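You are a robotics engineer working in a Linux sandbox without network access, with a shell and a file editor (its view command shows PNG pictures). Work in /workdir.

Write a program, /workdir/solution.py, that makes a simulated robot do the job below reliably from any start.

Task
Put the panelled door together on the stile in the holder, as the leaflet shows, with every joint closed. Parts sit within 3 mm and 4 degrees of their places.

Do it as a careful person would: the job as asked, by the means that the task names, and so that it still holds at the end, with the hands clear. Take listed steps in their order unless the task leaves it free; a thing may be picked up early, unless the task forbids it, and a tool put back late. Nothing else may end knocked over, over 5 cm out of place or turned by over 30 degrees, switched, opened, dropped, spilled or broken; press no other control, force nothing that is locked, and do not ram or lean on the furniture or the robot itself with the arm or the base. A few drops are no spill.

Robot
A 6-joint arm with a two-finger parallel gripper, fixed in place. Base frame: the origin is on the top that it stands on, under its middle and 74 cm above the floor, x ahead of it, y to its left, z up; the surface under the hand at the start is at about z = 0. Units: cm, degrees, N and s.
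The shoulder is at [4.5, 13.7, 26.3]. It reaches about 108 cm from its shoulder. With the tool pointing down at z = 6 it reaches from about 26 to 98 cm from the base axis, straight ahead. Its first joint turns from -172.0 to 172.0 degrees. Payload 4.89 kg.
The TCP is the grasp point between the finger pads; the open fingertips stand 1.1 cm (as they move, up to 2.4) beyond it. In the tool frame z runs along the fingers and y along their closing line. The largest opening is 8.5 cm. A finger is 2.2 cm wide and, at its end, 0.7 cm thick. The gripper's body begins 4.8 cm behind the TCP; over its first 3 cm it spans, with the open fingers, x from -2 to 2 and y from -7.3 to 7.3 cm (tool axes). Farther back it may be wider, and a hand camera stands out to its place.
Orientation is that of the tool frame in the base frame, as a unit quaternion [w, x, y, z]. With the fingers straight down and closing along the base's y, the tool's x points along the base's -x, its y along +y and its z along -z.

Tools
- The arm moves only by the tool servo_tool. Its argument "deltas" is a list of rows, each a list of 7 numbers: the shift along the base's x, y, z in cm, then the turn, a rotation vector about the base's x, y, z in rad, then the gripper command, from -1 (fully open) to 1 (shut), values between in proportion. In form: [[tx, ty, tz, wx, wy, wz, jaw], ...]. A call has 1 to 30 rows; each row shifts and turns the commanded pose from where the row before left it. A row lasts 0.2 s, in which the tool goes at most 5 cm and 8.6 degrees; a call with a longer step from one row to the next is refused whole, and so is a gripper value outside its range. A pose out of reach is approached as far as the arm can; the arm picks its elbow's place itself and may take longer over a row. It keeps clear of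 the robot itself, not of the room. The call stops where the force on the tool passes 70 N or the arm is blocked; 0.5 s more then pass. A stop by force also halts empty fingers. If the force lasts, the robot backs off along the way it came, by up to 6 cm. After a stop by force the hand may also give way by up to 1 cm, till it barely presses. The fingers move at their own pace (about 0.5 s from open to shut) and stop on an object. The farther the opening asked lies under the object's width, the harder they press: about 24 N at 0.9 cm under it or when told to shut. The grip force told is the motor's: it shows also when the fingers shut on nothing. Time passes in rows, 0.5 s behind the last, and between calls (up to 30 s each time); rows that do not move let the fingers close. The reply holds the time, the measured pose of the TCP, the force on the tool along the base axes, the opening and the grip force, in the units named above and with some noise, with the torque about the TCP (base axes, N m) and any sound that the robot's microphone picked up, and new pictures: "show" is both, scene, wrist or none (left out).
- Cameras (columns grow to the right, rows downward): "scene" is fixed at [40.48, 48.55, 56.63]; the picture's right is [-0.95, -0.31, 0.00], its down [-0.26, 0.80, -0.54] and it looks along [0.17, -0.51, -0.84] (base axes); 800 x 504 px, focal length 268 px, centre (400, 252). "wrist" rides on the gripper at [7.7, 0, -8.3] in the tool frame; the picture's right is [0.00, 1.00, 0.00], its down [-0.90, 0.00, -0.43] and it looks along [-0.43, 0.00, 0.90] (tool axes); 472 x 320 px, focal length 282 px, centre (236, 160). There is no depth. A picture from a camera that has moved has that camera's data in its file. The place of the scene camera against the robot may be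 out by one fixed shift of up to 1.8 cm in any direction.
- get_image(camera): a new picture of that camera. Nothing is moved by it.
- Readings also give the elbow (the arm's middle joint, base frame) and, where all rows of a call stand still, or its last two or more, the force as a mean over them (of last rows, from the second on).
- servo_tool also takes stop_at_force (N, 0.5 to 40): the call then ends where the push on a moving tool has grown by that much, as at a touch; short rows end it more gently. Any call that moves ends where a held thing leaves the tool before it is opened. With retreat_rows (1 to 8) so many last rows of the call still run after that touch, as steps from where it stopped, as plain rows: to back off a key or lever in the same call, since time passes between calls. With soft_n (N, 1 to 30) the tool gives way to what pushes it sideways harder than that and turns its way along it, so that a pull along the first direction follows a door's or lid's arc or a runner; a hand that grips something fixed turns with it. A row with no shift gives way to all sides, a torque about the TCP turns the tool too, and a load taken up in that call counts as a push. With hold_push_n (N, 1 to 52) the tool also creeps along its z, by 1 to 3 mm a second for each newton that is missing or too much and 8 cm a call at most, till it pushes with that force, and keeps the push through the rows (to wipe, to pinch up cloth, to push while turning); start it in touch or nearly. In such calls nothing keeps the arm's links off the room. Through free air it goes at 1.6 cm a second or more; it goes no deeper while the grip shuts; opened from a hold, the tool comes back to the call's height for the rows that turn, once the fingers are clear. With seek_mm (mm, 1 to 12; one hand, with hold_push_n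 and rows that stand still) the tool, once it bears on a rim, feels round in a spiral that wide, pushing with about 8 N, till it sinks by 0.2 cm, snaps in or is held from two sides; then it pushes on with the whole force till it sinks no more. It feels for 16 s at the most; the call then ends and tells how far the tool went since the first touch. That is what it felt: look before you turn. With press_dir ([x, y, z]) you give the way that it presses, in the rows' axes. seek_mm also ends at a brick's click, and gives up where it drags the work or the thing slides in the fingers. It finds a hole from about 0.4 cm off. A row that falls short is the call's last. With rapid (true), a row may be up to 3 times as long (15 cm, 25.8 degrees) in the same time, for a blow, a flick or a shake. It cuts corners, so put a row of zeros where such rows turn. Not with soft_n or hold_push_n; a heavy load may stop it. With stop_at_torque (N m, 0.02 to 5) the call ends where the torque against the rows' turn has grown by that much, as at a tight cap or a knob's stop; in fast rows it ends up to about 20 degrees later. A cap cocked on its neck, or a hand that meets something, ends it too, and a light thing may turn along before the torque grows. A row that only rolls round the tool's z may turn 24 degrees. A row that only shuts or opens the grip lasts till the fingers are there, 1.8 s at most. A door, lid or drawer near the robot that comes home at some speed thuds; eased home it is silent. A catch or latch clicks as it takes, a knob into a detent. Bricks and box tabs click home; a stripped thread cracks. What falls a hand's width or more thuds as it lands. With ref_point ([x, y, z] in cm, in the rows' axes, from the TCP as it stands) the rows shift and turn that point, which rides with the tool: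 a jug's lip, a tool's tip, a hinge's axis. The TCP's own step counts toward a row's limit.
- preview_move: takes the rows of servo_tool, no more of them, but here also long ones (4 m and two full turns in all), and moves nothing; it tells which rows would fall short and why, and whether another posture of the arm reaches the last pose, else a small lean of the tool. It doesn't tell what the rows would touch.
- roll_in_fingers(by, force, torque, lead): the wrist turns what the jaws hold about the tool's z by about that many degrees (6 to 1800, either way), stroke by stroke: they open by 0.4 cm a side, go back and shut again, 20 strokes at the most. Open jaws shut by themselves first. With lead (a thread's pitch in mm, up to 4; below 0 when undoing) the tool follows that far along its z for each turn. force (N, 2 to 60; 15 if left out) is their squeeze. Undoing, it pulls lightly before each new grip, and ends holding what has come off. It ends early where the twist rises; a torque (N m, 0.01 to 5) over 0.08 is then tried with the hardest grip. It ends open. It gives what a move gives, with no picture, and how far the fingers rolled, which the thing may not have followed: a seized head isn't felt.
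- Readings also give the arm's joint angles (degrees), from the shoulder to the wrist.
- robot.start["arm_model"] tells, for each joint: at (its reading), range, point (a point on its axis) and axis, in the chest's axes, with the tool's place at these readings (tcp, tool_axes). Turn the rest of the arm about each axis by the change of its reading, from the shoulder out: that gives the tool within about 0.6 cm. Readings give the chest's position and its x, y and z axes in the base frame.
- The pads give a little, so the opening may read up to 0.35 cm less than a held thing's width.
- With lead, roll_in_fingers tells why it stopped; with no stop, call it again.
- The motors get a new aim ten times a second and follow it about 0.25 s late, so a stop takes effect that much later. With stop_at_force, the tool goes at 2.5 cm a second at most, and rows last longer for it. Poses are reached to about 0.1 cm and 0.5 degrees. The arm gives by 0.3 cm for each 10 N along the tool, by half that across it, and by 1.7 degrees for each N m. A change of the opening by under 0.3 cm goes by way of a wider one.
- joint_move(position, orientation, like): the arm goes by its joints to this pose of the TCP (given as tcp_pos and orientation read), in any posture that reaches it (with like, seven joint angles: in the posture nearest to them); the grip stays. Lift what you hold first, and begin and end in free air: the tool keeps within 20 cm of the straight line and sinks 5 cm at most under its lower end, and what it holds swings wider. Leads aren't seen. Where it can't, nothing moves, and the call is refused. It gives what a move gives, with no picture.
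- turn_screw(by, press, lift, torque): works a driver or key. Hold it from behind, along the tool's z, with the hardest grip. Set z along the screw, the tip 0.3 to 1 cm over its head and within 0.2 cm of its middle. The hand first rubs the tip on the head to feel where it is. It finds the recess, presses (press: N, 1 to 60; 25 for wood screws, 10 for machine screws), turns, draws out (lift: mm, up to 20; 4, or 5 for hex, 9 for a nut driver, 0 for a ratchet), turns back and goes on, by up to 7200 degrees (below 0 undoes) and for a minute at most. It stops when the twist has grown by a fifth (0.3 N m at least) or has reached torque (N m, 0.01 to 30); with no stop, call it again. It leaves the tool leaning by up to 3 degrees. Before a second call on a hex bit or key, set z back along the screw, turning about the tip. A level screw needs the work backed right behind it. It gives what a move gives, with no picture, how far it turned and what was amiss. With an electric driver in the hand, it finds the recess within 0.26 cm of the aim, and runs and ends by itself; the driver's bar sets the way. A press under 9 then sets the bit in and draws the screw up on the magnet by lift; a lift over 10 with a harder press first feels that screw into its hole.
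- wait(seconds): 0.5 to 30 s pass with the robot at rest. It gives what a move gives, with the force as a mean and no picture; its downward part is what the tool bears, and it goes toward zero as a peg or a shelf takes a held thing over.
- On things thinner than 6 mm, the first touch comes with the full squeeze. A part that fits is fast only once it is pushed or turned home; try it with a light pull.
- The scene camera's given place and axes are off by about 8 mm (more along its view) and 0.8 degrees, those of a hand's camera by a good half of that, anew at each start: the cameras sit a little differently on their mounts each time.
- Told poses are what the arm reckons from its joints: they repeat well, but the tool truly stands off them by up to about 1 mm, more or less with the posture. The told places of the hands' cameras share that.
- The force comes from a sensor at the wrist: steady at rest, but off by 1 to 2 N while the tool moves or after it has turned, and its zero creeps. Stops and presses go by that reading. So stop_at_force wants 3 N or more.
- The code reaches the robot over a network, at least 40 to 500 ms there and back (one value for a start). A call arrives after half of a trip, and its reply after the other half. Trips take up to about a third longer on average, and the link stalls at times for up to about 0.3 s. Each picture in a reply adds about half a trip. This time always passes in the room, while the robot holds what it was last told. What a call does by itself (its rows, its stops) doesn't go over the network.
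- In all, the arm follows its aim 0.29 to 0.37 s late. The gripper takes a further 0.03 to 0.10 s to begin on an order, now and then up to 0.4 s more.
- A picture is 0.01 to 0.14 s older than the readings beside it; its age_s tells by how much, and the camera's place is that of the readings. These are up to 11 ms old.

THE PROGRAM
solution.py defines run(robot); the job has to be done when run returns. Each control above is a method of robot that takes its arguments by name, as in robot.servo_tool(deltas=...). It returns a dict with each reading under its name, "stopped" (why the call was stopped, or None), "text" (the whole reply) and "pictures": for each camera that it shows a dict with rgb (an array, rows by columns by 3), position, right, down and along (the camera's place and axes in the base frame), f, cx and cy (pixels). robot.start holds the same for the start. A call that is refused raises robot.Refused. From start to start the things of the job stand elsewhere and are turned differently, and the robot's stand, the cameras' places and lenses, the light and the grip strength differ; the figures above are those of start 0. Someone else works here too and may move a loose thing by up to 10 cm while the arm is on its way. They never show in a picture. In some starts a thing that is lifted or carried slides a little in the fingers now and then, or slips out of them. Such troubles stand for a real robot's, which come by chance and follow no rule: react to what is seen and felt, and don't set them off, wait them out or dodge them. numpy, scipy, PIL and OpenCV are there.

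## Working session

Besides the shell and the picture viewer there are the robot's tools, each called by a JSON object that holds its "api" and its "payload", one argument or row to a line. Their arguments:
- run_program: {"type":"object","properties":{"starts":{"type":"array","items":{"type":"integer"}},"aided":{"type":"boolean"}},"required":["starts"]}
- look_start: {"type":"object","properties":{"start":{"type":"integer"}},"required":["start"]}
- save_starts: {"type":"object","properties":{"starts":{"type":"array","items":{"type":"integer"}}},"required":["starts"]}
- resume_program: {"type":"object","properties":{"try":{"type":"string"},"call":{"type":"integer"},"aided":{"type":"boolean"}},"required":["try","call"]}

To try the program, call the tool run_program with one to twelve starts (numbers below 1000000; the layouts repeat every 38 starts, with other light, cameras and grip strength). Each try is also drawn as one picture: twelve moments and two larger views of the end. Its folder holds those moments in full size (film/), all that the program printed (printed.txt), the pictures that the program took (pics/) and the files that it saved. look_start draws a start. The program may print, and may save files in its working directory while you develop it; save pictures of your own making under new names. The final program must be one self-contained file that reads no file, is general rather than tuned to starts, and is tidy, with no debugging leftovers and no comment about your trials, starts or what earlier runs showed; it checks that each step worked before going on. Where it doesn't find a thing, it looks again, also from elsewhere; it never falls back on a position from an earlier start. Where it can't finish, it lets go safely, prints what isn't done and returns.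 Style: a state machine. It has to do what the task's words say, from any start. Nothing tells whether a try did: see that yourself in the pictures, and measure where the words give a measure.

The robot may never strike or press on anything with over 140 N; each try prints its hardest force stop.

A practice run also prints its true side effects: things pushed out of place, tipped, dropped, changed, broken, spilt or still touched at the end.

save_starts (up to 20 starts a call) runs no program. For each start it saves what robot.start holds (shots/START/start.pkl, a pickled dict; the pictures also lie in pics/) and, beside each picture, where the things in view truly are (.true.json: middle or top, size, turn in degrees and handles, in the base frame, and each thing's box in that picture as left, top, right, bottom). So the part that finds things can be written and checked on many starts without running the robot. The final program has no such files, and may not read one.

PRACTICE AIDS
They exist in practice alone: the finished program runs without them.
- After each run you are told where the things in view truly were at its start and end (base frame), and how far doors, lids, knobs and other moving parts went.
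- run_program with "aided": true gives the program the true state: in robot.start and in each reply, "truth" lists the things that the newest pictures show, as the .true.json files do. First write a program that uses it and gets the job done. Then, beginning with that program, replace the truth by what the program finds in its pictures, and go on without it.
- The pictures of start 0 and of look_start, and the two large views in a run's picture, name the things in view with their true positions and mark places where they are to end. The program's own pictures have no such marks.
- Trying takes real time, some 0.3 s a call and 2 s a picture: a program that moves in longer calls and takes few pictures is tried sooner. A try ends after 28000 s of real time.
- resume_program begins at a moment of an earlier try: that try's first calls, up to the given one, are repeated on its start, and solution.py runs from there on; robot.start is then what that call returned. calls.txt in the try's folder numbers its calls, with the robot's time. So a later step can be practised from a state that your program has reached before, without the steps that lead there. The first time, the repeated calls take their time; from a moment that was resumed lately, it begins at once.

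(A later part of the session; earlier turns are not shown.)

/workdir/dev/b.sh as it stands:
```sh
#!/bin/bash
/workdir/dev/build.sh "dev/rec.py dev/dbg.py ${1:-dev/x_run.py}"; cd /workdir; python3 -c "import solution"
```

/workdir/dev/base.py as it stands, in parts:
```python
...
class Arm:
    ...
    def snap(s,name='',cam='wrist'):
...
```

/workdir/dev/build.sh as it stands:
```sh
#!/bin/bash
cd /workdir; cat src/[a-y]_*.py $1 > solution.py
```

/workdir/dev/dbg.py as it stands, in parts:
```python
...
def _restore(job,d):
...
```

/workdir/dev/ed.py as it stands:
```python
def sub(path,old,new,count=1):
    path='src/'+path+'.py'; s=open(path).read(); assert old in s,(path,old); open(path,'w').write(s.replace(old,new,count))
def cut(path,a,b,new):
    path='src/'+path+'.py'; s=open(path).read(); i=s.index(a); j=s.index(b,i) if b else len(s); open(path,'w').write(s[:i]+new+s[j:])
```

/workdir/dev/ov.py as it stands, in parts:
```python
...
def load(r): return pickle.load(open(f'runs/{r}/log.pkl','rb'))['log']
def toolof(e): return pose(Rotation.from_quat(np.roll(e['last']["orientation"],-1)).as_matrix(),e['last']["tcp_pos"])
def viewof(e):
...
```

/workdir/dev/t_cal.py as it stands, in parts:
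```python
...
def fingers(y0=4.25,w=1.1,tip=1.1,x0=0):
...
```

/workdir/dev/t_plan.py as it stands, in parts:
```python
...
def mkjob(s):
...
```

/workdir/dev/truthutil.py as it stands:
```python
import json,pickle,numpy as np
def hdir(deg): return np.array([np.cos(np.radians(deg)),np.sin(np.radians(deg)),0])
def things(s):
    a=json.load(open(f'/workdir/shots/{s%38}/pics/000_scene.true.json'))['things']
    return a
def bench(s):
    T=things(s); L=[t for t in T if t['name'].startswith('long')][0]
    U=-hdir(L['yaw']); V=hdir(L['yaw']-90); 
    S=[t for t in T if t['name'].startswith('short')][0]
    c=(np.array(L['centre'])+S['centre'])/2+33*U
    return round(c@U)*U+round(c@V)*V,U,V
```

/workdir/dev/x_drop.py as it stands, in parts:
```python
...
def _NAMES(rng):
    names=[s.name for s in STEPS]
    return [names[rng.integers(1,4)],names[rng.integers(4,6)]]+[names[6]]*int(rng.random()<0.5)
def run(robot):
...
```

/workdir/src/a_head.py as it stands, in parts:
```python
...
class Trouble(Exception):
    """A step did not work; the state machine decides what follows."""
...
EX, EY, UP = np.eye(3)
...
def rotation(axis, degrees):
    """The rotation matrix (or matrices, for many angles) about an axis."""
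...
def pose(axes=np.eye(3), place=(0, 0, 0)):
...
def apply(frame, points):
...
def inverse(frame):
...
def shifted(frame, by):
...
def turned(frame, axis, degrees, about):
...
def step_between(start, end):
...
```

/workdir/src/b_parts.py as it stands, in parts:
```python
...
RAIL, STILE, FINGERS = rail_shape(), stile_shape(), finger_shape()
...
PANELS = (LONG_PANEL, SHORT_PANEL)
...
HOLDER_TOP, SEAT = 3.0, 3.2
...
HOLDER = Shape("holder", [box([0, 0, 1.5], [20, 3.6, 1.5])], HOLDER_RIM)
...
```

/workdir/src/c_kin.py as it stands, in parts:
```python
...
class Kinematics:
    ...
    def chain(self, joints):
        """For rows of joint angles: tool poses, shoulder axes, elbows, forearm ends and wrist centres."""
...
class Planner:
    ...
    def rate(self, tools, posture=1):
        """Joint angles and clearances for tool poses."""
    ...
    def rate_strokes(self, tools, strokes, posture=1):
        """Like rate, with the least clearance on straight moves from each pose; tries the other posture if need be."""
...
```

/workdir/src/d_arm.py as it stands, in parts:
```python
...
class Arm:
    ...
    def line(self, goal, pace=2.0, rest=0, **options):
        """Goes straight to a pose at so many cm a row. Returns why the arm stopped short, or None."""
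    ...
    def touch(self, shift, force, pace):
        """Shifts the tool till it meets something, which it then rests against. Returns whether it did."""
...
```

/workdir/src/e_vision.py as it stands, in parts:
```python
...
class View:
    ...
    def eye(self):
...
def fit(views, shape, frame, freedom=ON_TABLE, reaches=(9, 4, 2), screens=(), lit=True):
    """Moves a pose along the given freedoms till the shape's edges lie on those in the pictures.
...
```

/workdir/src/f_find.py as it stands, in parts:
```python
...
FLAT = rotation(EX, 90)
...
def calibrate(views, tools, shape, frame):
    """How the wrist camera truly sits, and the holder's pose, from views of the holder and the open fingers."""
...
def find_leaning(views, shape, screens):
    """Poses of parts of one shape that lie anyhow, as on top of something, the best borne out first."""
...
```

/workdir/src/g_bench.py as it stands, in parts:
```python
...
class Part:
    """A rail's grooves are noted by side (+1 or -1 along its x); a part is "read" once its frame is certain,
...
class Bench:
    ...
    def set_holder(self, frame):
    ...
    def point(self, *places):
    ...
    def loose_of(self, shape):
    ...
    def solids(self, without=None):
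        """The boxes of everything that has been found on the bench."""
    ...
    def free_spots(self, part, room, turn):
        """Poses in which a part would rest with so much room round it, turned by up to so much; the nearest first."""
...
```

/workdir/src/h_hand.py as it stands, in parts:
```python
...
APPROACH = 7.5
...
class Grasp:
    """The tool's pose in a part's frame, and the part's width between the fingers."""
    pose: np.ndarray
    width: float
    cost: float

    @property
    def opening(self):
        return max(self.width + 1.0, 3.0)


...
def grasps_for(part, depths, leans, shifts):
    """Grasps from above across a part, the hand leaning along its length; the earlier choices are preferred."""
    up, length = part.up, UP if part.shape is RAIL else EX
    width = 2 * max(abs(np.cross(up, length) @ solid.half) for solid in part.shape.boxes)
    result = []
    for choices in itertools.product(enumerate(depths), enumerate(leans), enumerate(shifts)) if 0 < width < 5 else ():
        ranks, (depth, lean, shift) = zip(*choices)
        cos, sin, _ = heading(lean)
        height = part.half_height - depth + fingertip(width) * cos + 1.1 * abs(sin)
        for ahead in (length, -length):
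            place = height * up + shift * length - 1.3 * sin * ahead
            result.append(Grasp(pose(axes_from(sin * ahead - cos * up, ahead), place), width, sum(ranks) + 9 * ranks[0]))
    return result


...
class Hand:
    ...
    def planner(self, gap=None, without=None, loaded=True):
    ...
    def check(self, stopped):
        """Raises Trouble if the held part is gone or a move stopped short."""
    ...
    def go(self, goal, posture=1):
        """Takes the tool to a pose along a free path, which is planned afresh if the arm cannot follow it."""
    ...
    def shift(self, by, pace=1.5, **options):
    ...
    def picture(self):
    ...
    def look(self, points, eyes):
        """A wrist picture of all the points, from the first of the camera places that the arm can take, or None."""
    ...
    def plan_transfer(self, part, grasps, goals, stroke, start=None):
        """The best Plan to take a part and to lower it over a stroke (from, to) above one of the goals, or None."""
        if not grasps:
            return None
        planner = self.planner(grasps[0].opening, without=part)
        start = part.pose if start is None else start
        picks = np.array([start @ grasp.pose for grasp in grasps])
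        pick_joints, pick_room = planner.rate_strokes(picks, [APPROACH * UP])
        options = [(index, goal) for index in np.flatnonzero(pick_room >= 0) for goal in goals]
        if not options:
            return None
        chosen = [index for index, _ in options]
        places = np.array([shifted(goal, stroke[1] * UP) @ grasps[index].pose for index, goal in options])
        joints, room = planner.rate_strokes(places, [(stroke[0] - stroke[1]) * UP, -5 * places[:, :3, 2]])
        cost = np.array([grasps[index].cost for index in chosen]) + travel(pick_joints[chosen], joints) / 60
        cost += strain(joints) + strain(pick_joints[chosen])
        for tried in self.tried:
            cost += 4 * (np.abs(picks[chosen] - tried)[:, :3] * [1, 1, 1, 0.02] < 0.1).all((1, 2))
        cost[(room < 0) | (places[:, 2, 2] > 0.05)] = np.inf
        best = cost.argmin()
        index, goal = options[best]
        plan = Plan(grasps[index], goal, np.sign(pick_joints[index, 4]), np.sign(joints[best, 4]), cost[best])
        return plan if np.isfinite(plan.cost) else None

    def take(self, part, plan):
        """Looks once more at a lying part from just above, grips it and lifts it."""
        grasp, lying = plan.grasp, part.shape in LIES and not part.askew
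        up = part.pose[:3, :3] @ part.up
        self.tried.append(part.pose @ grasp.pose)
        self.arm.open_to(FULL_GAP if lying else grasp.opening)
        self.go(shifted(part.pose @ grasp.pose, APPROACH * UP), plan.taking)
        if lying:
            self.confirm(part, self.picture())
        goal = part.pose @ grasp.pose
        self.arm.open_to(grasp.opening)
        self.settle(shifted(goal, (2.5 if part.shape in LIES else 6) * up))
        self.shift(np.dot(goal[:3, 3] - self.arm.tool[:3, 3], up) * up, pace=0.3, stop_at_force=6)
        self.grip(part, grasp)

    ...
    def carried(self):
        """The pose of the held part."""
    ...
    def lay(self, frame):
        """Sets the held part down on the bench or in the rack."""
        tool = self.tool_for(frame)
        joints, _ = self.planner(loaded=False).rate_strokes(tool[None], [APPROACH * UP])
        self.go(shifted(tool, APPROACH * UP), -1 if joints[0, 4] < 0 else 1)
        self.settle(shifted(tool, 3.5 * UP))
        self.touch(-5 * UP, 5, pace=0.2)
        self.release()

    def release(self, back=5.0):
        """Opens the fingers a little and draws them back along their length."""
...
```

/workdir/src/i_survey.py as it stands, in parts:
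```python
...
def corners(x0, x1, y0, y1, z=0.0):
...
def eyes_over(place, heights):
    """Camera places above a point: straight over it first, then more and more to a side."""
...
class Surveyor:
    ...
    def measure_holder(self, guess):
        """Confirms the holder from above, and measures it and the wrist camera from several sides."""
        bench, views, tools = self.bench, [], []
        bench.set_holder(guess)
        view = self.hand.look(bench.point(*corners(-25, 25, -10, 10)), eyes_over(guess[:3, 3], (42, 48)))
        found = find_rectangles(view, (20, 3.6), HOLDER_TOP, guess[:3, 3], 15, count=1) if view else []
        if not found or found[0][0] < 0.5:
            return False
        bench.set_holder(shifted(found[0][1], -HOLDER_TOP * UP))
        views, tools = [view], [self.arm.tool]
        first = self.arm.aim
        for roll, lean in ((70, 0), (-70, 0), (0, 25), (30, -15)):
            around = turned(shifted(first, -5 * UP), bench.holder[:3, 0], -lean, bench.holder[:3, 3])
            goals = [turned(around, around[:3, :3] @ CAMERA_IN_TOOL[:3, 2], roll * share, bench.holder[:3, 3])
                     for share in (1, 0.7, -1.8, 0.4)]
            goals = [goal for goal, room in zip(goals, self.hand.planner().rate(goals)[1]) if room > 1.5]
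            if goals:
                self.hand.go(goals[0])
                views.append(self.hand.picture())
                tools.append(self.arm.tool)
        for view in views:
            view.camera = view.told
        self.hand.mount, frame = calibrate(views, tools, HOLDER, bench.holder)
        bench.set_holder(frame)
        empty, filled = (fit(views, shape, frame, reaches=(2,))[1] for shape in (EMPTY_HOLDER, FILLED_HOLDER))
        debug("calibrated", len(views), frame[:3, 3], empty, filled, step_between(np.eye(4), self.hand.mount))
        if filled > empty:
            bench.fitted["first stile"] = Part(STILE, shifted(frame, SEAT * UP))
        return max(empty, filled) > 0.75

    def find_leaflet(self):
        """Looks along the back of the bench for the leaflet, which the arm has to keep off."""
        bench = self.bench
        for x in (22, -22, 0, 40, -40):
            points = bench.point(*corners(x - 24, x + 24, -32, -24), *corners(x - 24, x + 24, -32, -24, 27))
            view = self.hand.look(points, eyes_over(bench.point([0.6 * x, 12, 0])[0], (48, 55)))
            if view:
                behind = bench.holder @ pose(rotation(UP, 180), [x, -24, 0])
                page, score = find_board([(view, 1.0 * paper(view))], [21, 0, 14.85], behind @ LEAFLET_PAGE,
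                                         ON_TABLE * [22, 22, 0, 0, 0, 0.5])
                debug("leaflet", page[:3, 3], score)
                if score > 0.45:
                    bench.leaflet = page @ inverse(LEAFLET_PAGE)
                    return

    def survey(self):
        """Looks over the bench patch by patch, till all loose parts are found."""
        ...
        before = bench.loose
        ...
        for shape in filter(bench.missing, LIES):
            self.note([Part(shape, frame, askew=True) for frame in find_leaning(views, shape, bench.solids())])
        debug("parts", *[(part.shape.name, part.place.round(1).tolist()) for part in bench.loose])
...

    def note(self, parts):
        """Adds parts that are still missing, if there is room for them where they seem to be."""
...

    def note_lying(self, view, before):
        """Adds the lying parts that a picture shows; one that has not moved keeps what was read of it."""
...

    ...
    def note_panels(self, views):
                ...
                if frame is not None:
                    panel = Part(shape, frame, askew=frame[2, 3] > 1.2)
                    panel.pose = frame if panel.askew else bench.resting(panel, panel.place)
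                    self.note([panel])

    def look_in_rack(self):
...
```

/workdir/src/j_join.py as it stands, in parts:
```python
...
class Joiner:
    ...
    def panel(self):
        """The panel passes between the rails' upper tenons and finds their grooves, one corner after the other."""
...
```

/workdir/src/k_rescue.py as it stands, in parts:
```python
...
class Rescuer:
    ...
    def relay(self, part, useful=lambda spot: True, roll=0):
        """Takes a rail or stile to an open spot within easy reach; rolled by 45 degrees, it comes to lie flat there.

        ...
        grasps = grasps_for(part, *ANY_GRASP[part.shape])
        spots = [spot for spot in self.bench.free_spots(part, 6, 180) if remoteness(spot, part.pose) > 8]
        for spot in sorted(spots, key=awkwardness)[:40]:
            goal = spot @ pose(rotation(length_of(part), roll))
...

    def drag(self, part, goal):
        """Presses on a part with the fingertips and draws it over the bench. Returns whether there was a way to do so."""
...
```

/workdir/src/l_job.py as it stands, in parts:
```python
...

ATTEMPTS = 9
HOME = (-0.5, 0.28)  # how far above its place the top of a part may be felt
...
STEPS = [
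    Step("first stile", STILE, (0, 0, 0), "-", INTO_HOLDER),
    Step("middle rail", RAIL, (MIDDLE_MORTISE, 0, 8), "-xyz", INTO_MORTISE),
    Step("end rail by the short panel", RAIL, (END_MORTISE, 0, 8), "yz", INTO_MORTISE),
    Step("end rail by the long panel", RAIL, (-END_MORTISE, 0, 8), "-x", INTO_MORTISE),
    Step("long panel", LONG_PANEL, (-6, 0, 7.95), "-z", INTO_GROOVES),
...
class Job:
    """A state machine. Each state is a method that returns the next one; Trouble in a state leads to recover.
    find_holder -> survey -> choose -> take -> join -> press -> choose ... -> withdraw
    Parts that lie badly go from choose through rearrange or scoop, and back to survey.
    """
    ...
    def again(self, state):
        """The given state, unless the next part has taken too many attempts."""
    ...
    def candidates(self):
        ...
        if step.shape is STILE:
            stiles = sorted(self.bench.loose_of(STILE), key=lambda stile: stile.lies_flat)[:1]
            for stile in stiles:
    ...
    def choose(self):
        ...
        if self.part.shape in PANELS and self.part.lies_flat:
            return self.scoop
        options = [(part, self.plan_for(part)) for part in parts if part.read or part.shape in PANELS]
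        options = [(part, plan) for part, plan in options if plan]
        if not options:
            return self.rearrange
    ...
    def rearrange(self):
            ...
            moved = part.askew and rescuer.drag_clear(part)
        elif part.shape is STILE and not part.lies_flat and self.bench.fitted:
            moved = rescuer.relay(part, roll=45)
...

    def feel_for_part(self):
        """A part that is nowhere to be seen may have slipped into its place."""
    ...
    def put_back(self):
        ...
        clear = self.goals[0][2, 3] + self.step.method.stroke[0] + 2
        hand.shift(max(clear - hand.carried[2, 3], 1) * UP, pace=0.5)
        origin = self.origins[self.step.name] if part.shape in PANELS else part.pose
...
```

View /workdir/view/a.png

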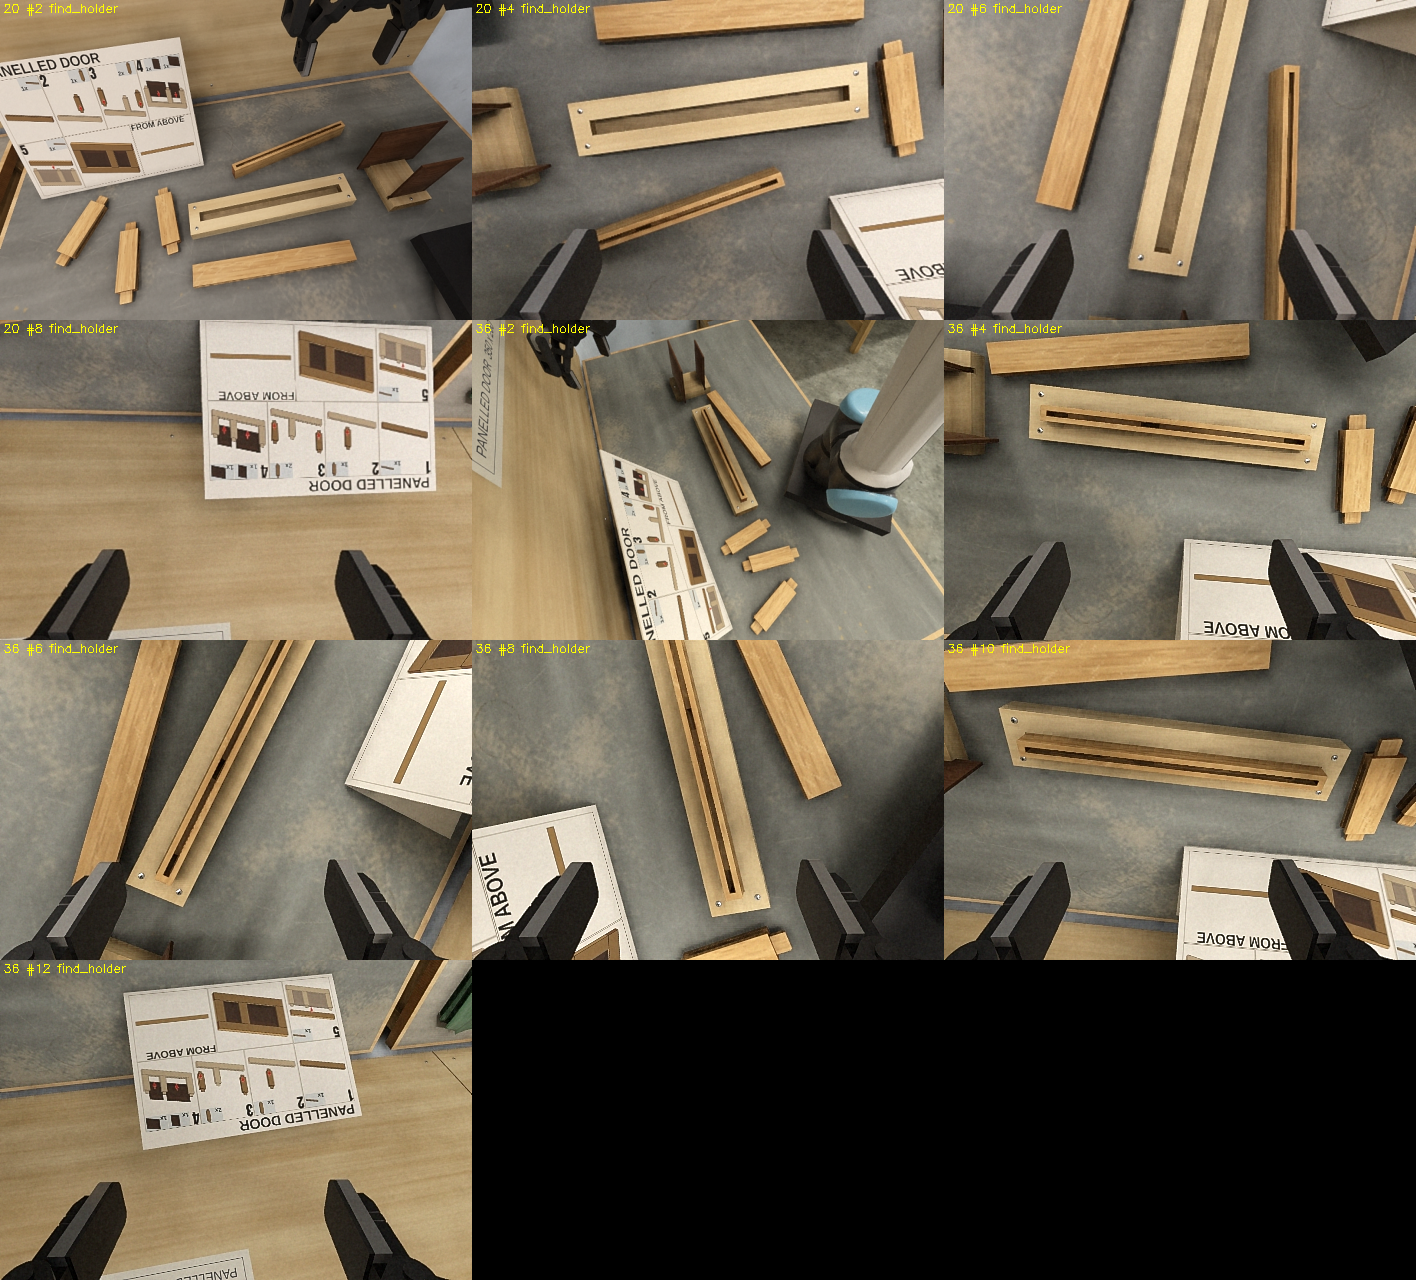

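```bash
cd /workdir && cat dev/ov.py | head -30; cat > /tmp/a.py <<'EOF'
exec(open('dev/ov.py').read())
debug=lambda *a:None
def tp(t): return pose(rotation(UP,t['yaw'])@(FLAT if t['tilt']>45 else np.eye(3)),t['centre'])
for run in sorted(glob.glob('runs/040_*')):
    L=pickle.load(open(run+'/log.pkl','rb'))['log']; L=[e for e in L if e['cam']=='wrist']
    A=list(itertools.takewhile(lambda e:e['tag'].startswith(('find','surv')),L)); Sv=[e for e in A if e['tag'].startswith('surv')]
    m0,H=Sv[0]['mount'],Sv[0]['holder']; V=[viewof(e) for e in A]
    m1,H1=calibrate(V,[toolof(e) for e in A],HOLDER,H)
    o=[]
    for m in (m0,m1):
        E=[]
        for e in Sv:
            v=viewof(e); v.camera=v.told@m
            for t in e['truth']:
                if 'rail' in t['name']:
                    f,s,n=fit([v],RAIL,tp(t),reaches=(5,3,2))
                    if s>.8 and n>=8: E.append((f-tp(t))[:2,3])
        o.append(np.sqrt((np.array(E)**2).sum(1).mean()).round(2))
    print(run[-7:],len(V),*o,(step_between(m0,m1)*[1,1,1,57,57,57]).round(2),H[:3,3].round(2),H1[:3,3].round(2))
EOF
python3 /tmp/a.py
```

```text
import sys,pickle,glob
sys.path.insert(0,'dev')
exec(''.join(open(f).read() for f in sorted(glob.glob('src/[a-y]_*.py')))+open('dev/dbg.py').read())
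from mont import mont
import truthutil as tu
def load(r): return pickle.load(open(f'runs/{r}/log.pkl','rb'))['log']
def toolof(e): return pose(Rotation.from_quat(np.roll(e['last']["orientation"],-1)).as_matrix(),e['last']["tcp_pos"])
def viewof(e):
    tool,gap=toolof(e),e['last']['finger_gap']
    f=[box([0,s*(gap/2+1),fingertip(gap)-5],[1.2,1,5.1]).placed(tool) for s in (1,-1)]
    return View(e['pic'],e['mount'],f)
def draw(view,shape,frame,z=4,reach=3,lit=False,size=(140,110),label='',centre=None,marks=True):
    m=Match(view,shape,frame,reach,lit=lit)
    c=view.project(frame[:3,3]) if centre is None else np.array(centre); o=c-np.array(size)/2
    M=np.array([[z,0,-z*o[0]],[0,z,-z*o[1]]],float)
    im=cv2.warpAffine(view.rgb[...,::-1].astype(np.uint8),M,(int(size[0]*z),int(size[1]*z)),flags=cv2.INTER_CUBIC)
    if marks:
      for p,q,f in zip(view.project(apply(frame,m.edges['point'])),m.pixels+m.normals*m.offsets[:,None],m.found):
        cv2.circle(im,tuple(((p-o)*z).round().astype(int).tolist()),1,(0,255,0) if f else (0,0,255),-1)
        if f: cv2.circle(im,tuple(((q-o)*z).round().astype(int).tolist()),1,(255,0,0),-1)
    cv2.putText(im,label,(3,12),0,.45,(0,255,255),1)
    return im
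start11 11 0.08 0.11 [-0.    0.04 -0.04  0.08  0.06  0.01] [25.16 47.06 -0.16] [25.13 47.09 -0.14]
start15 11 0.14 0.12 [ 0.04 -0.06  0.01 -0.05 -0.09 -0.03] [ 2.996e+01  3.706e+01 -3.000e-02] [29.95 37.02 -0.05]
start16 11 0.08 0.12 [ 0.02 -0.03  0.02 -0.1  -0.05  0.06] [ 47.02 -29.88  -0.07] [ 47.01 -29.9   -0.07]
start17 11 0.18 0.1 [ 0.04  0.05 -0.05  0.03 -0.09  0.31] [29.92 46.92 -0.05] [29.94 46.95  0.  ]
start18 10 0.11 0.14 [-0.14 -0.21 -0.06 -0.35  0.13  0.05] [4.723e+01 4.990e+00 3.000e-02] [47.23  4.96  0.06]
start19 11 0.25 0.22 [ 0.08  0.   -0.03 -0.1  -0.17  0.43] [30.1  46.93 -0.09] [30.16 46.93 -0.07]
start20 120 0.46 0.15 [-0.12 -0.04 -0.09 -0.04  0.36 -0.99] [29.94 36.99 -0.11] [ 2.989e+01  3.701e+01 -1.000e-02]
start21 11 0.1 0.12 [ 0.02 -0.04 -0.01 -0.07 -0.03 -0.07] [29.97 37.14 -0.08] [29.97 37.11 -0.08]
start22 10 0.17 0.13 [-0.16  0.08  0.02  0.13  0.18  0.15] [ 46.89 -29.95  -0.1 ] [ 46.92 -29.94  -0.09]
_start3 11 0.1 0.11 [ 0.16 -0.21  0.1  -0.25 -0.23  0.1 ] [ 4.714e+01 -3.002e+01 -4.000e-02] [ 47.14 -30.03  -0.16]
start36 11 0.3 0.21 [ 0.1   0.07 -0.08  0.07 -0.19  0.51] [37.62  4.78 -0.12] [37.58  4.8  -0.06]
_start7 11 0.2 0.14 [-0.01  0.06 -0.01  0.07  0.03  0.35] [29.97 41.83 -0.06] [ 2.996e+01  4.192e+01 -3.000e-02]
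```

```bash
cd /workdir && cat > /tmp/e1.py <<'EOF'
exec(open('dev/ed.py').read())
cut('i_survey','        views, tools = [view], [self.arm.tool]','        self.hand.mount, frame =','''        views, tools, first = [view], [self.arm.tool], self.arm.aim
        for rolls in ((80, 55, -130, 30), (-80, -55, 130, -30)):
            goals = [turned(first, view.camera[:3, 2], roll, view.eye) for roll in rolls]
            goals = [goal for goal, room in zip(goals, self.hand.planner().rate(goals)[1]) if room > 1.5]
            if goals:
                self.hand.go(goals[0])
                views.append(self.hand.picture())
                tools.append(self.arm.tool)
        for aside in bench.point((-28, 2, 0), (-10, 22, 0), (14, 20, 0), (28, 2, 0)):
            view = self.hand.look(bench.point(*corners(-21, 21, -5, 5, HOLDER_TOP)), eyes_over(aside, (36, 44)))
            if view:
                views.append(view)
                tools.append(self.arm.tool)
''')
sub('i_survey','        bench, views, tools = self.bench, [], []\n        bench.set_holder(guess)','        bench = self.bench\n        bench.set_holder(guess)')
sub('h_hand','width, sum(ranks) + 9 * ranks[0]))','width, cost))')
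sub('h_hand','''        for ahead in (length, -length):''','''        cost = sum(ranks) + 9 * ranks[0] + (shift / 3) ** 2
        for ahead in (length, -length):''')
sub('h_hand','cost += 4 * (np.abs(picks','cost += 1.5 * (np.abs(picks')
sub('l_job','ATTEMPTS = 9','ATTEMPTS = 16')
sub('l_job','hand.shift(max(clear - hand.carried[2, 3], 1) * UP, pace=0.5)','hand.arm.line(shifted(hand.arm.aim, max(clear - hand.carried[2, 3], 1) * UP), pace=0.5)\n        hand.check(None)')
EOF
python3 /tmp/e1.py; cat > /tmp/a.py <<'EOF'
exec(open('dev/ov.py').read())
L=[e for e in load('040_start20') if e['cam']=='wrist']; A=[e for e in L if e['n']<21]
m1,H1=calibrate([viewof(e) for e in A],[toolof(e) for e in A],HOLDER,L[-1]['holder'])
pickle.dump((m1,H1),open('/tmp/m20.pkl','wb'))
EOF
python3 /tmp/a.py; cat > dev/t_surv.py <<'EOF'
exec(open('dev/ov.py').read())
import time
class R:
    def __init__(s,run): s.start=pickle.load(open(f'runs/{run}/log.pkl','rb'))['start']
def resurvey(run,a,b,mount=None):
    """replays a survey on the logged patch views"""
    job=Job(R(run)); _restore(job,pickle.load(open(f'runs/{run}/snap.pkl','rb'))[a]); L=[e for e in load(run) if a<e['n']<=b and e['cam']=='wrist']
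    if mount: job.bench.holder=mount[1]
    for e in L: e['mount']=mount[0] if mount else e['mount']
    P=[e for e in L if e['pic']['position'][2]>48]; it=iter(P)
    job.hand.look=lambda *a:(lambda e:e and viewof(e))(next(it,None))
    def rack():
        job.bench.loose=[copy.copy(p) if p.shape in PANELS and not p.lies_flat else p for p in job.bench.loose]
    job.surveyor.look_in_rack=rack; t0=time.time(); job.surveyor.survey()
    T={(t['name'][:8],tuple(np.round(t['centre'],1).tolist()),t['yaw'],t['tilt']) for e in P for t in e['truth'] if 'leaf' not in t['name'] and t['centre'][2]<8}
    print('TRUE',sorted(T),'%.0fs'%(time.time()-t0)); return job,P
if __name__=='__main__':
    resurvey(sys.argv[1],int(sys.argv[2]),int(sys.argv[3]),pickle.load(open('/tmp/m20.pkl','rb')) if sys.argv[1]=='040_start20' else None)
EOF
grep "== survey" runs/040_start20/debug.txt | tr '\n' ' '; python3 dev/t_plan.py 36 11
```

```text
[8] == survey  [53] == survey first stile [98] == survey first stile [143] == survey first stile [170] == survey first stile [214] == survey first stile [241] == survey first stile [267] == survey first stile [293] == survey first stile 36 : 1 1 NONE 1 1 6@-2 | 1 2 NONE
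11 : 4 1 1 1 1 t9 7@-3 | 1 1 1
```

```bash
cd /workdir && python3 dev/t_surv.py 040_start20 143 170 | cut -c1-420;  python3 dev/t_surv.py 040_start20 214 241 | cut -c1-420
```

```text
[0] agree stile 0.99
[0] agree stile 0.86
[0] agree rail 0.99
[0] agree stile 0.99
[0] agree stile 0.85
[0] agree rail 0.98
[0] agree stile 0.99
[0] agree stile 0.84
[0] agree rail 0.98
[0] agree stile 0.99
[0] agree stile 0.83
[0] agree rail 0.98
[0] agree stile 0.99
[0] agree stile 0.83
[0] agree rail 0.98
[0] agree stile 1.0
[0] agree stile 0.83
[0] agree rail 0.98
[0] agree stile 0.99
[0] agree stile 0.83
[0] agree rail 0.98
[0] agree stile 1.0
[0] agree stile 0.76
[0] agree rail 0.98
[0] leaning rail 3 0.98 [33.64,81.86,0.94] [0.01,1.0,0.02]
[0] leaning rail 6 0.99 [46.79,14.89,1.74] [1.0,-0.08,0.03]
[0] leaning rail 5 0.45 [27.77,51.03,1.0] [0.99,-0.11,-0.01]
[0] leaning rail 6 0.16 [30.11,5.0,3.33] [-0.13,0.97,0.19]
[0] leaning rail 5 0.95 [16.27,53.63,2.95] [0.01,1.0,0.01]
[0] leaning rail 6 0.36 [28.0,24.76,1.6] [0.91,-0.41,-0.0]
[0] leaning rail 5 0.01 [26.93,49.32,0.81] [0.72,0.68,0.15]
[0] leaning rail 7 0.29 [24.2,3.51,0.65] [1.0,-0.07,-0.02]
[0] leaning rail 2 0.01 [57.6,54.77,-0.15] [0.66,0.75,0.02]
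[0] leaning rail 5 0.36 [27.8,49.08,1.11] [0.99,-0.13,0.02]
[0] leaning rail 6 0.0 [28.98,4.27,0.71] [1.0,-0.04,0.01]
[0] leaning rail 2 0.8 [50.87,37.57,1.94] [1.0,-0.06,0.01]
[0] parts ('long panel', [34.5, 4.0, 8.4]) ('short panel', [25.4, 4.1, 8.4]) ('stile', [48.6, 26.3, 2.0]) ('stile', [17.6, 40.0, 1.0]) ('rail', [33.5, 81.7, 0.9]) ('rail', [16.3, 53.6, 3.0])
TRUE [('door sti', (17.7, 40.0, 1.0), -93.0, 90), ('door sti', (48.8, 26.3, 2.0), 79.0, 0), ('end rail', (13.7, 54.7, 1.0), 176.0, 90), ('end rail', (33.8, 81.9, 1.0), -119.0, 90), ('twin-gro', (16.4, 53.6, 3.0), -180.0, 90)] 15s
[0] agree stile 0.99
[0] agree stile 0.99
[0] agree stile 0.99
[0] agree stile 0.99
[0] agree stile 0.99
[0] agree stile 0.99
[0] agree stile 0.99
[0] agree stile 0.99
[0] leaning stile 3 1.0 [48.83,26.22,1.87] [0.01,-0.07,1.0]
[0] leaning stile 6 0.17 [32.8,37.81,1.3] [-0.04,-0.29,0.96]
[0] leaning stile 6 0.21 [28.13,37.11,1.1] [-0.02,-0.29,0.96]
[0] leaning stile 6 0.22 [28.05,37.6,1.04] [0.01,-0.24,0.97]
[0] leaning stile 5 0.51 [31.34,34.53,2.69] [0.02,0.86,-0.51]
[0] leaning stile 6 0.68 [17.63,39.98,0.98] [0,1.0,0.0]
[0] leaning stile 5 0.47 [31.27,39.37,2.97] [0,0.88,-0.47]
[0] leaning stile 6 0.27 [28.02,39.47,1.04] [0.01,-0.22,0.98]
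[0] leaning stile 3 0.24 [32.15,-28.27,-0.33] [-0.05,-0.54,0.84]
[0] leaning stile 5 0.18 [32.83,39.37,1.21] [-0.04,-0.28,0.96]
[0] leaning stile 2 0.13 [-9.63,82.36,0.57] [0,0.37,0.93]
[0] leaning stile 2 0.36 [47.71,103.77,5.87] [0.27,0.54,0.79]
[0] leaning rail 7 0.55 [24.16,3.54,0.8] [1.0,-0.07,0.01]
[0] leaning rail 5 0.97 [16.35,54.03,4.9] [0.02,1.0,-0.0]
[0] leaning rail 6 0.15 [30.27,4.36,4.02] [-0.23,0.89,0.39]
[0] leaning rail 5 0.32 [27.73,49.3,1.29] [0.99,-0.03,-0.13]
[0] leaning rail 6 0.99 [46.84,14.8,1.55] [1.0,-0.08,0.06]
[0] leaning rail 5 0.4 [27.86,49.13,0.88] [1.0,0,-0.01]
[0] leaning rail 4 0.97 [16.35,54.04,4.9] [0.01,1.0,-0.01]
[0] leaning rail 5 0.45 [28.22,49.41,0.44] [0.08,0.96,0.28]
[0] leaning rail 6 0.33 [27.92,24.66,1.25] [0.98,-0.2,-0.04]
[0] leaning rail 2 0.34 [57.83,54.29,-0.85] [0.86,0.51,-0.0]
[0] leaning rail 7 0.02 [28.66,7.27,0.57] [-0.03,0.98,-0.21]
[0] leaning rail 6 0.22 [28.59,5.2,4.8] [0.9,-0.01,-0.43]
[0] parts ('long panel', [34.4, 3.8, 8.4]) ('short panel', [25.4, 4.0, 8.4]) ('stile', [48.7, 26.3, 2.0]) ('stile', [17.6, 40.0, 1.0]) ('rail', [16.4, 54.0, 4.9])
TRUE [('door sti', (17.7, 40.0, 1.0), -93.0, 90), ('door sti', (48.8, 26.3, 2.0), 79.0, 0), ('end rail', (13.7, 54.7, 1.0), 176.0, 90), ('end rail', (16.5, 54.0, 5.0), 152.0, 90), ('twin-gro', (16.4, 53.6, 3.0), -180.0, 90)] 37s
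```

```bash
cd /workdir && cat > /tmp/e1.py <<'EOF'
exec(open('dev/ed.py').read())
sub('i_survey','self.note([Part(shape, frame, askew=True) for frame in find_leaning(views, shape, bench.solids())])','self.note([self.as_fallen(shape, frame) for frame in find_leaning(views, shape, bench.solids())])')
sub('i_survey','''                    panel = Part(shape, frame, askew=frame[2, 3] > 1.2)
                    panel.pose = frame if panel.askew else bench.resting(panel, panel.place)
                    self.note([panel])
''','''                    self.note([self.as_fallen(shape, frame)])
''')
sub('i_survey','''    def note_lying(self''','''    def as_fallen(self, shape, frame):
        """The part that was seen in this pose: it rests on the bench, or is askew if it is higher than that."""
        resting = self.bench.resting(Part(shape, frame), frame[:3, 3])
        return Part(shape, frame, askew=True) if frame[2, 3] > resting[2, 3] + 0.5 else Part(shape, resting)

    def note_lying(self''')
sub('h_hand','''    """The tool's pose in a part's frame, and the part's width between the fingers."""
    pose: np.ndarray
''','''    """The tool's pose and the side that it comes from, in a part's frame; and the part's width between the fingers."""
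    pose: np.ndarray
    side: np.ndarray
''')
sub('h_hand','ahead), place), width, cost))','ahead), place), up, width, cost))')
sub('h_hand','planner.rate_strokes(picks, [APPROACH * UP])','planner.rate_strokes(picks, [APPROACH * UP, APPROACH * start[:3, :3] @ grasps[0].side])')
sub('h_hand','up = part.pose[:3, :3] @ part.up\n','up = part.pose[:3, :3] @ grasp.side\n')
sub('h_hand','self.go(shifted(part.pose @ grasp.pose, APPROACH * UP), plan.taking)','self.go(shifted(part.pose @ grasp.pose, APPROACH * up), plan.taking)')
sub('k_rescue','''    def drag(self, part, goal):''','''    def upend(self, stile, goals, stroke):
        """A stile goes into the holder only if it is gripped across its thickness, so a flat one is first stood on
        its end. Returns the Plan to set it from there, or None."""
        hand, leaning = self.hand, ((1.75,), (45, 52, 38), (0,))
        across_width, across_thickness = grasps_for(stile, *leaning), grasps_for(Part(STILE, np.eye(4)), *leaning)
        ends = [self.bench.free_spots(Part(STILE, stile.pose @ pose(rotation(UP, way))), 8, 180) for way in (90, -90)]
        for spot in itertools.chain(*zip(*ends)):
            first = hand.plan_transfer(stile, across_width, [spot], (APPROACH, 0))
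            second = first and hand.plan_transfer(stile, across_thickness, goals, stroke, spot)
            if second:
                hand.take(stile, first)
                hand.lay(spot)
                stile.pose, stile.askew = spot, True
                self.bench.loose.append(stile)
                return second
        return None

    def drag(self, part, goal):''')
sub('l_job','''            return self.scoop
''','''            return self.scoop
        if self.step is STEPS[0] and self.part.lies_flat and self.part.read:
            return self.upend
''')
sub('l_job','not part.lies_flat and self.bench.fitted:','not part.lies_flat and (self.bench.fitted or not (part.read or part.askew)):')
sub('l_job','''    def feel_for_part(self):''','''    def upend(self):
        self.plan = self.rescuer.upend(self.part, self.goals, self.step.method.stroke)
        if not (self.plan or self.rescuer.relay(self.part)):
            raise Trouble("the arm cannot get at the stile")
        return self.take if self.plan else self.again(self.survey)

    def feel_for_part(self):''')
sub('l_job','through rearrange or scoop, and back to survey.','through rearrange, scoop or upend.')
sub('h_hand','''        self.touch(-5 * UP, 5, pace=0.2)
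        self.release()''','''        self.touch(-5 * UP, 5, pace=0.2)
        self.release(APPROACH)''')
s=open('dev/x_drop.py').read().replace("return [names[rng.integers(1,4)]","return [names[0],names[rng.integers(1,4)]"); open('dev/x_drop.py','w').write(s)
EOF
python3 /tmp/e1.py; cat > /tmp/a.py <<'EOF'
exec(open('dev/t_plan.py').read().split("if __name__")[0])
for s in (1,3,7,8,11,18,24):
    job,D=mkjob(s); b=job.bench; job.step=STEPS[0]; p=[p for p in b.loose_of(STILE) if not p.lies_flat][0]
    p.pose=b.resting(Part(STILE,p.pose@pose(FLAT)),p.place); o=[]
    job.hand.take=lambda part,plan:o.append(plan); job.hand.lay=lambda spot:(o.append(spot),b.loose.remove(p)); t0=time.time()
    pl=job.rescuer.upend(p,job.goals,(7,0)); print(s,pl and (round(o[0].cost),round(pl.cost),apply(inverse(b.holder),o[1][:3,3]).round(1)),'%.1fs'%(time.time()-t0))
EOF
python3 /tmp/a.py; dev/b.sh dev/x_drop.py
```

```text
1 None 8.3s
3 None 2.8s
7 (1, 3, array([ -3. , -23.3,  17.5])) 0.5s
8 (1, 1, array([ -7.9, -21.8,  17.5])) 0.7s
11 None 3.1s
18 None 2.4s
24 (8, 1, array([ -7.8, -20.5,  17.5])) 0.5s
```

```bash
cd /workdir && sed -i 's/pose(rotation(UP, way))), 8, 180)/pose(rotation(UP, way))), 3, 180)/' src/k_rescue.py && cat > /tmp/a.py <<'EOF'
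exec(open('dev/t_plan.py').read().split("if __name__")[0])
for s in (1,3,11,18,14):
    job,D=mkjob(s); b=job.bench; job.step=STEPS[0]; p=[p for p in b.loose_of(STILE) if not p.lies_flat][0]
    p.pose=b.resting(Part(STILE,p.pose@pose(FLAT)),p.place); o=[]
    job.hand.take=lambda part,plan:o.append(plan); job.hand.lay=lambda spot:o.append(spot); t0=time.time()
    for p in b.loose_of(STILE):
      for rep in range(3):
        o.clear(); P=p.pose; pl=job.rescuer.upend(p,job.goals,(7,0)); print(s,rep,pl and (round(o[0].cost),round(pl.cost),apply(inverse(b.holder),o[1][:3,3]).round(1)),'%.1fs'%(time.time()-t0),end=' | ')
        if pl: b.loose.remove(p); p.pose=P; break
        if not job.rescuer.relay(p): print('no relay',len(b.free_spots(p,6,180))); break
        p.pose=o[-1]
      print()
EOF
python3 /tmp/a.py
```

```text
1 0 (3, 9, array([-15.1,  17.8,  17.5])) 0.6s | 
1 0 None 19.1s | 1 1 (1, 1, array([-26.2, -31.7,  17.5])) 20.2s | 
3 0 (8, 9, array([-1.9, 20.1, 17.5])) 0.5s | 
3 0 None 5.8s | no relay 32

11 0 (7, 10, array([-2.8, 20.6, 17.5])) 0.5s | 
11 0 None 7.0s | 11 1 (8, 13, array([-20.8, -16.9,  17.5])) 7.9s | 
18 0 (10, 2, array([-2.3, 19.4, 17.5])) 0.6s | 
18 0 None 5.3s | no relay 21

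14 0 (8, 1, array([-6. , 17.5, 17.5])) 0.6s | 
14 0 None 20.6s | 14 1 (1, 8, array([ 9.5, 21.7, 17.5])) 21.6s | 
```

```bash
cd /workdir && cat > /tmp/e1.py <<'EOF'
exec(open('dev/ed.py').read())
sub('l_job','stiles = sorted(self.bench.loose_of(STILE), key=lambda stile: stile.lies_flat)[:1]','stiles = [stile for stile in self.bench.loose_of(STILE) if not stile.lies_flat] or self.bench.loose_of(STILE)')
cut('l_job','    def upend(self):','    def feel_for_part','''    def upend(self):
        for stile in self.bench.loose_of(STILE):
            self.part, self.plan = stile, stile.read and self.rescuer.upend(stile, self.goals, self.step.method.stroke)
            if self.plan:
                return self.take
        if not any(self.rescuer.relay(stile) for stile in self.bench.loose_of(STILE)):
            raise Trouble("the arm cannot get at a stile")
        return self.again(self.survey)

''')
sub('k_rescue','self.bench.free_spots(part, 6, 180)','self.bench.free_spots(part, 4, 180)')
sub('k_rescue','key=awkwardness)[:40]','key=awkwardness)[:80]')
sub('k_rescue','for spot in itertools.chain(*zip(*ends)):','for spot in itertools.islice(itertools.chain(*zip(*ends)), 500):')
EOF
python3 /tmp/e1.py; dev/b.sh dev/x_drop.py
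```

```text
(no output)
```

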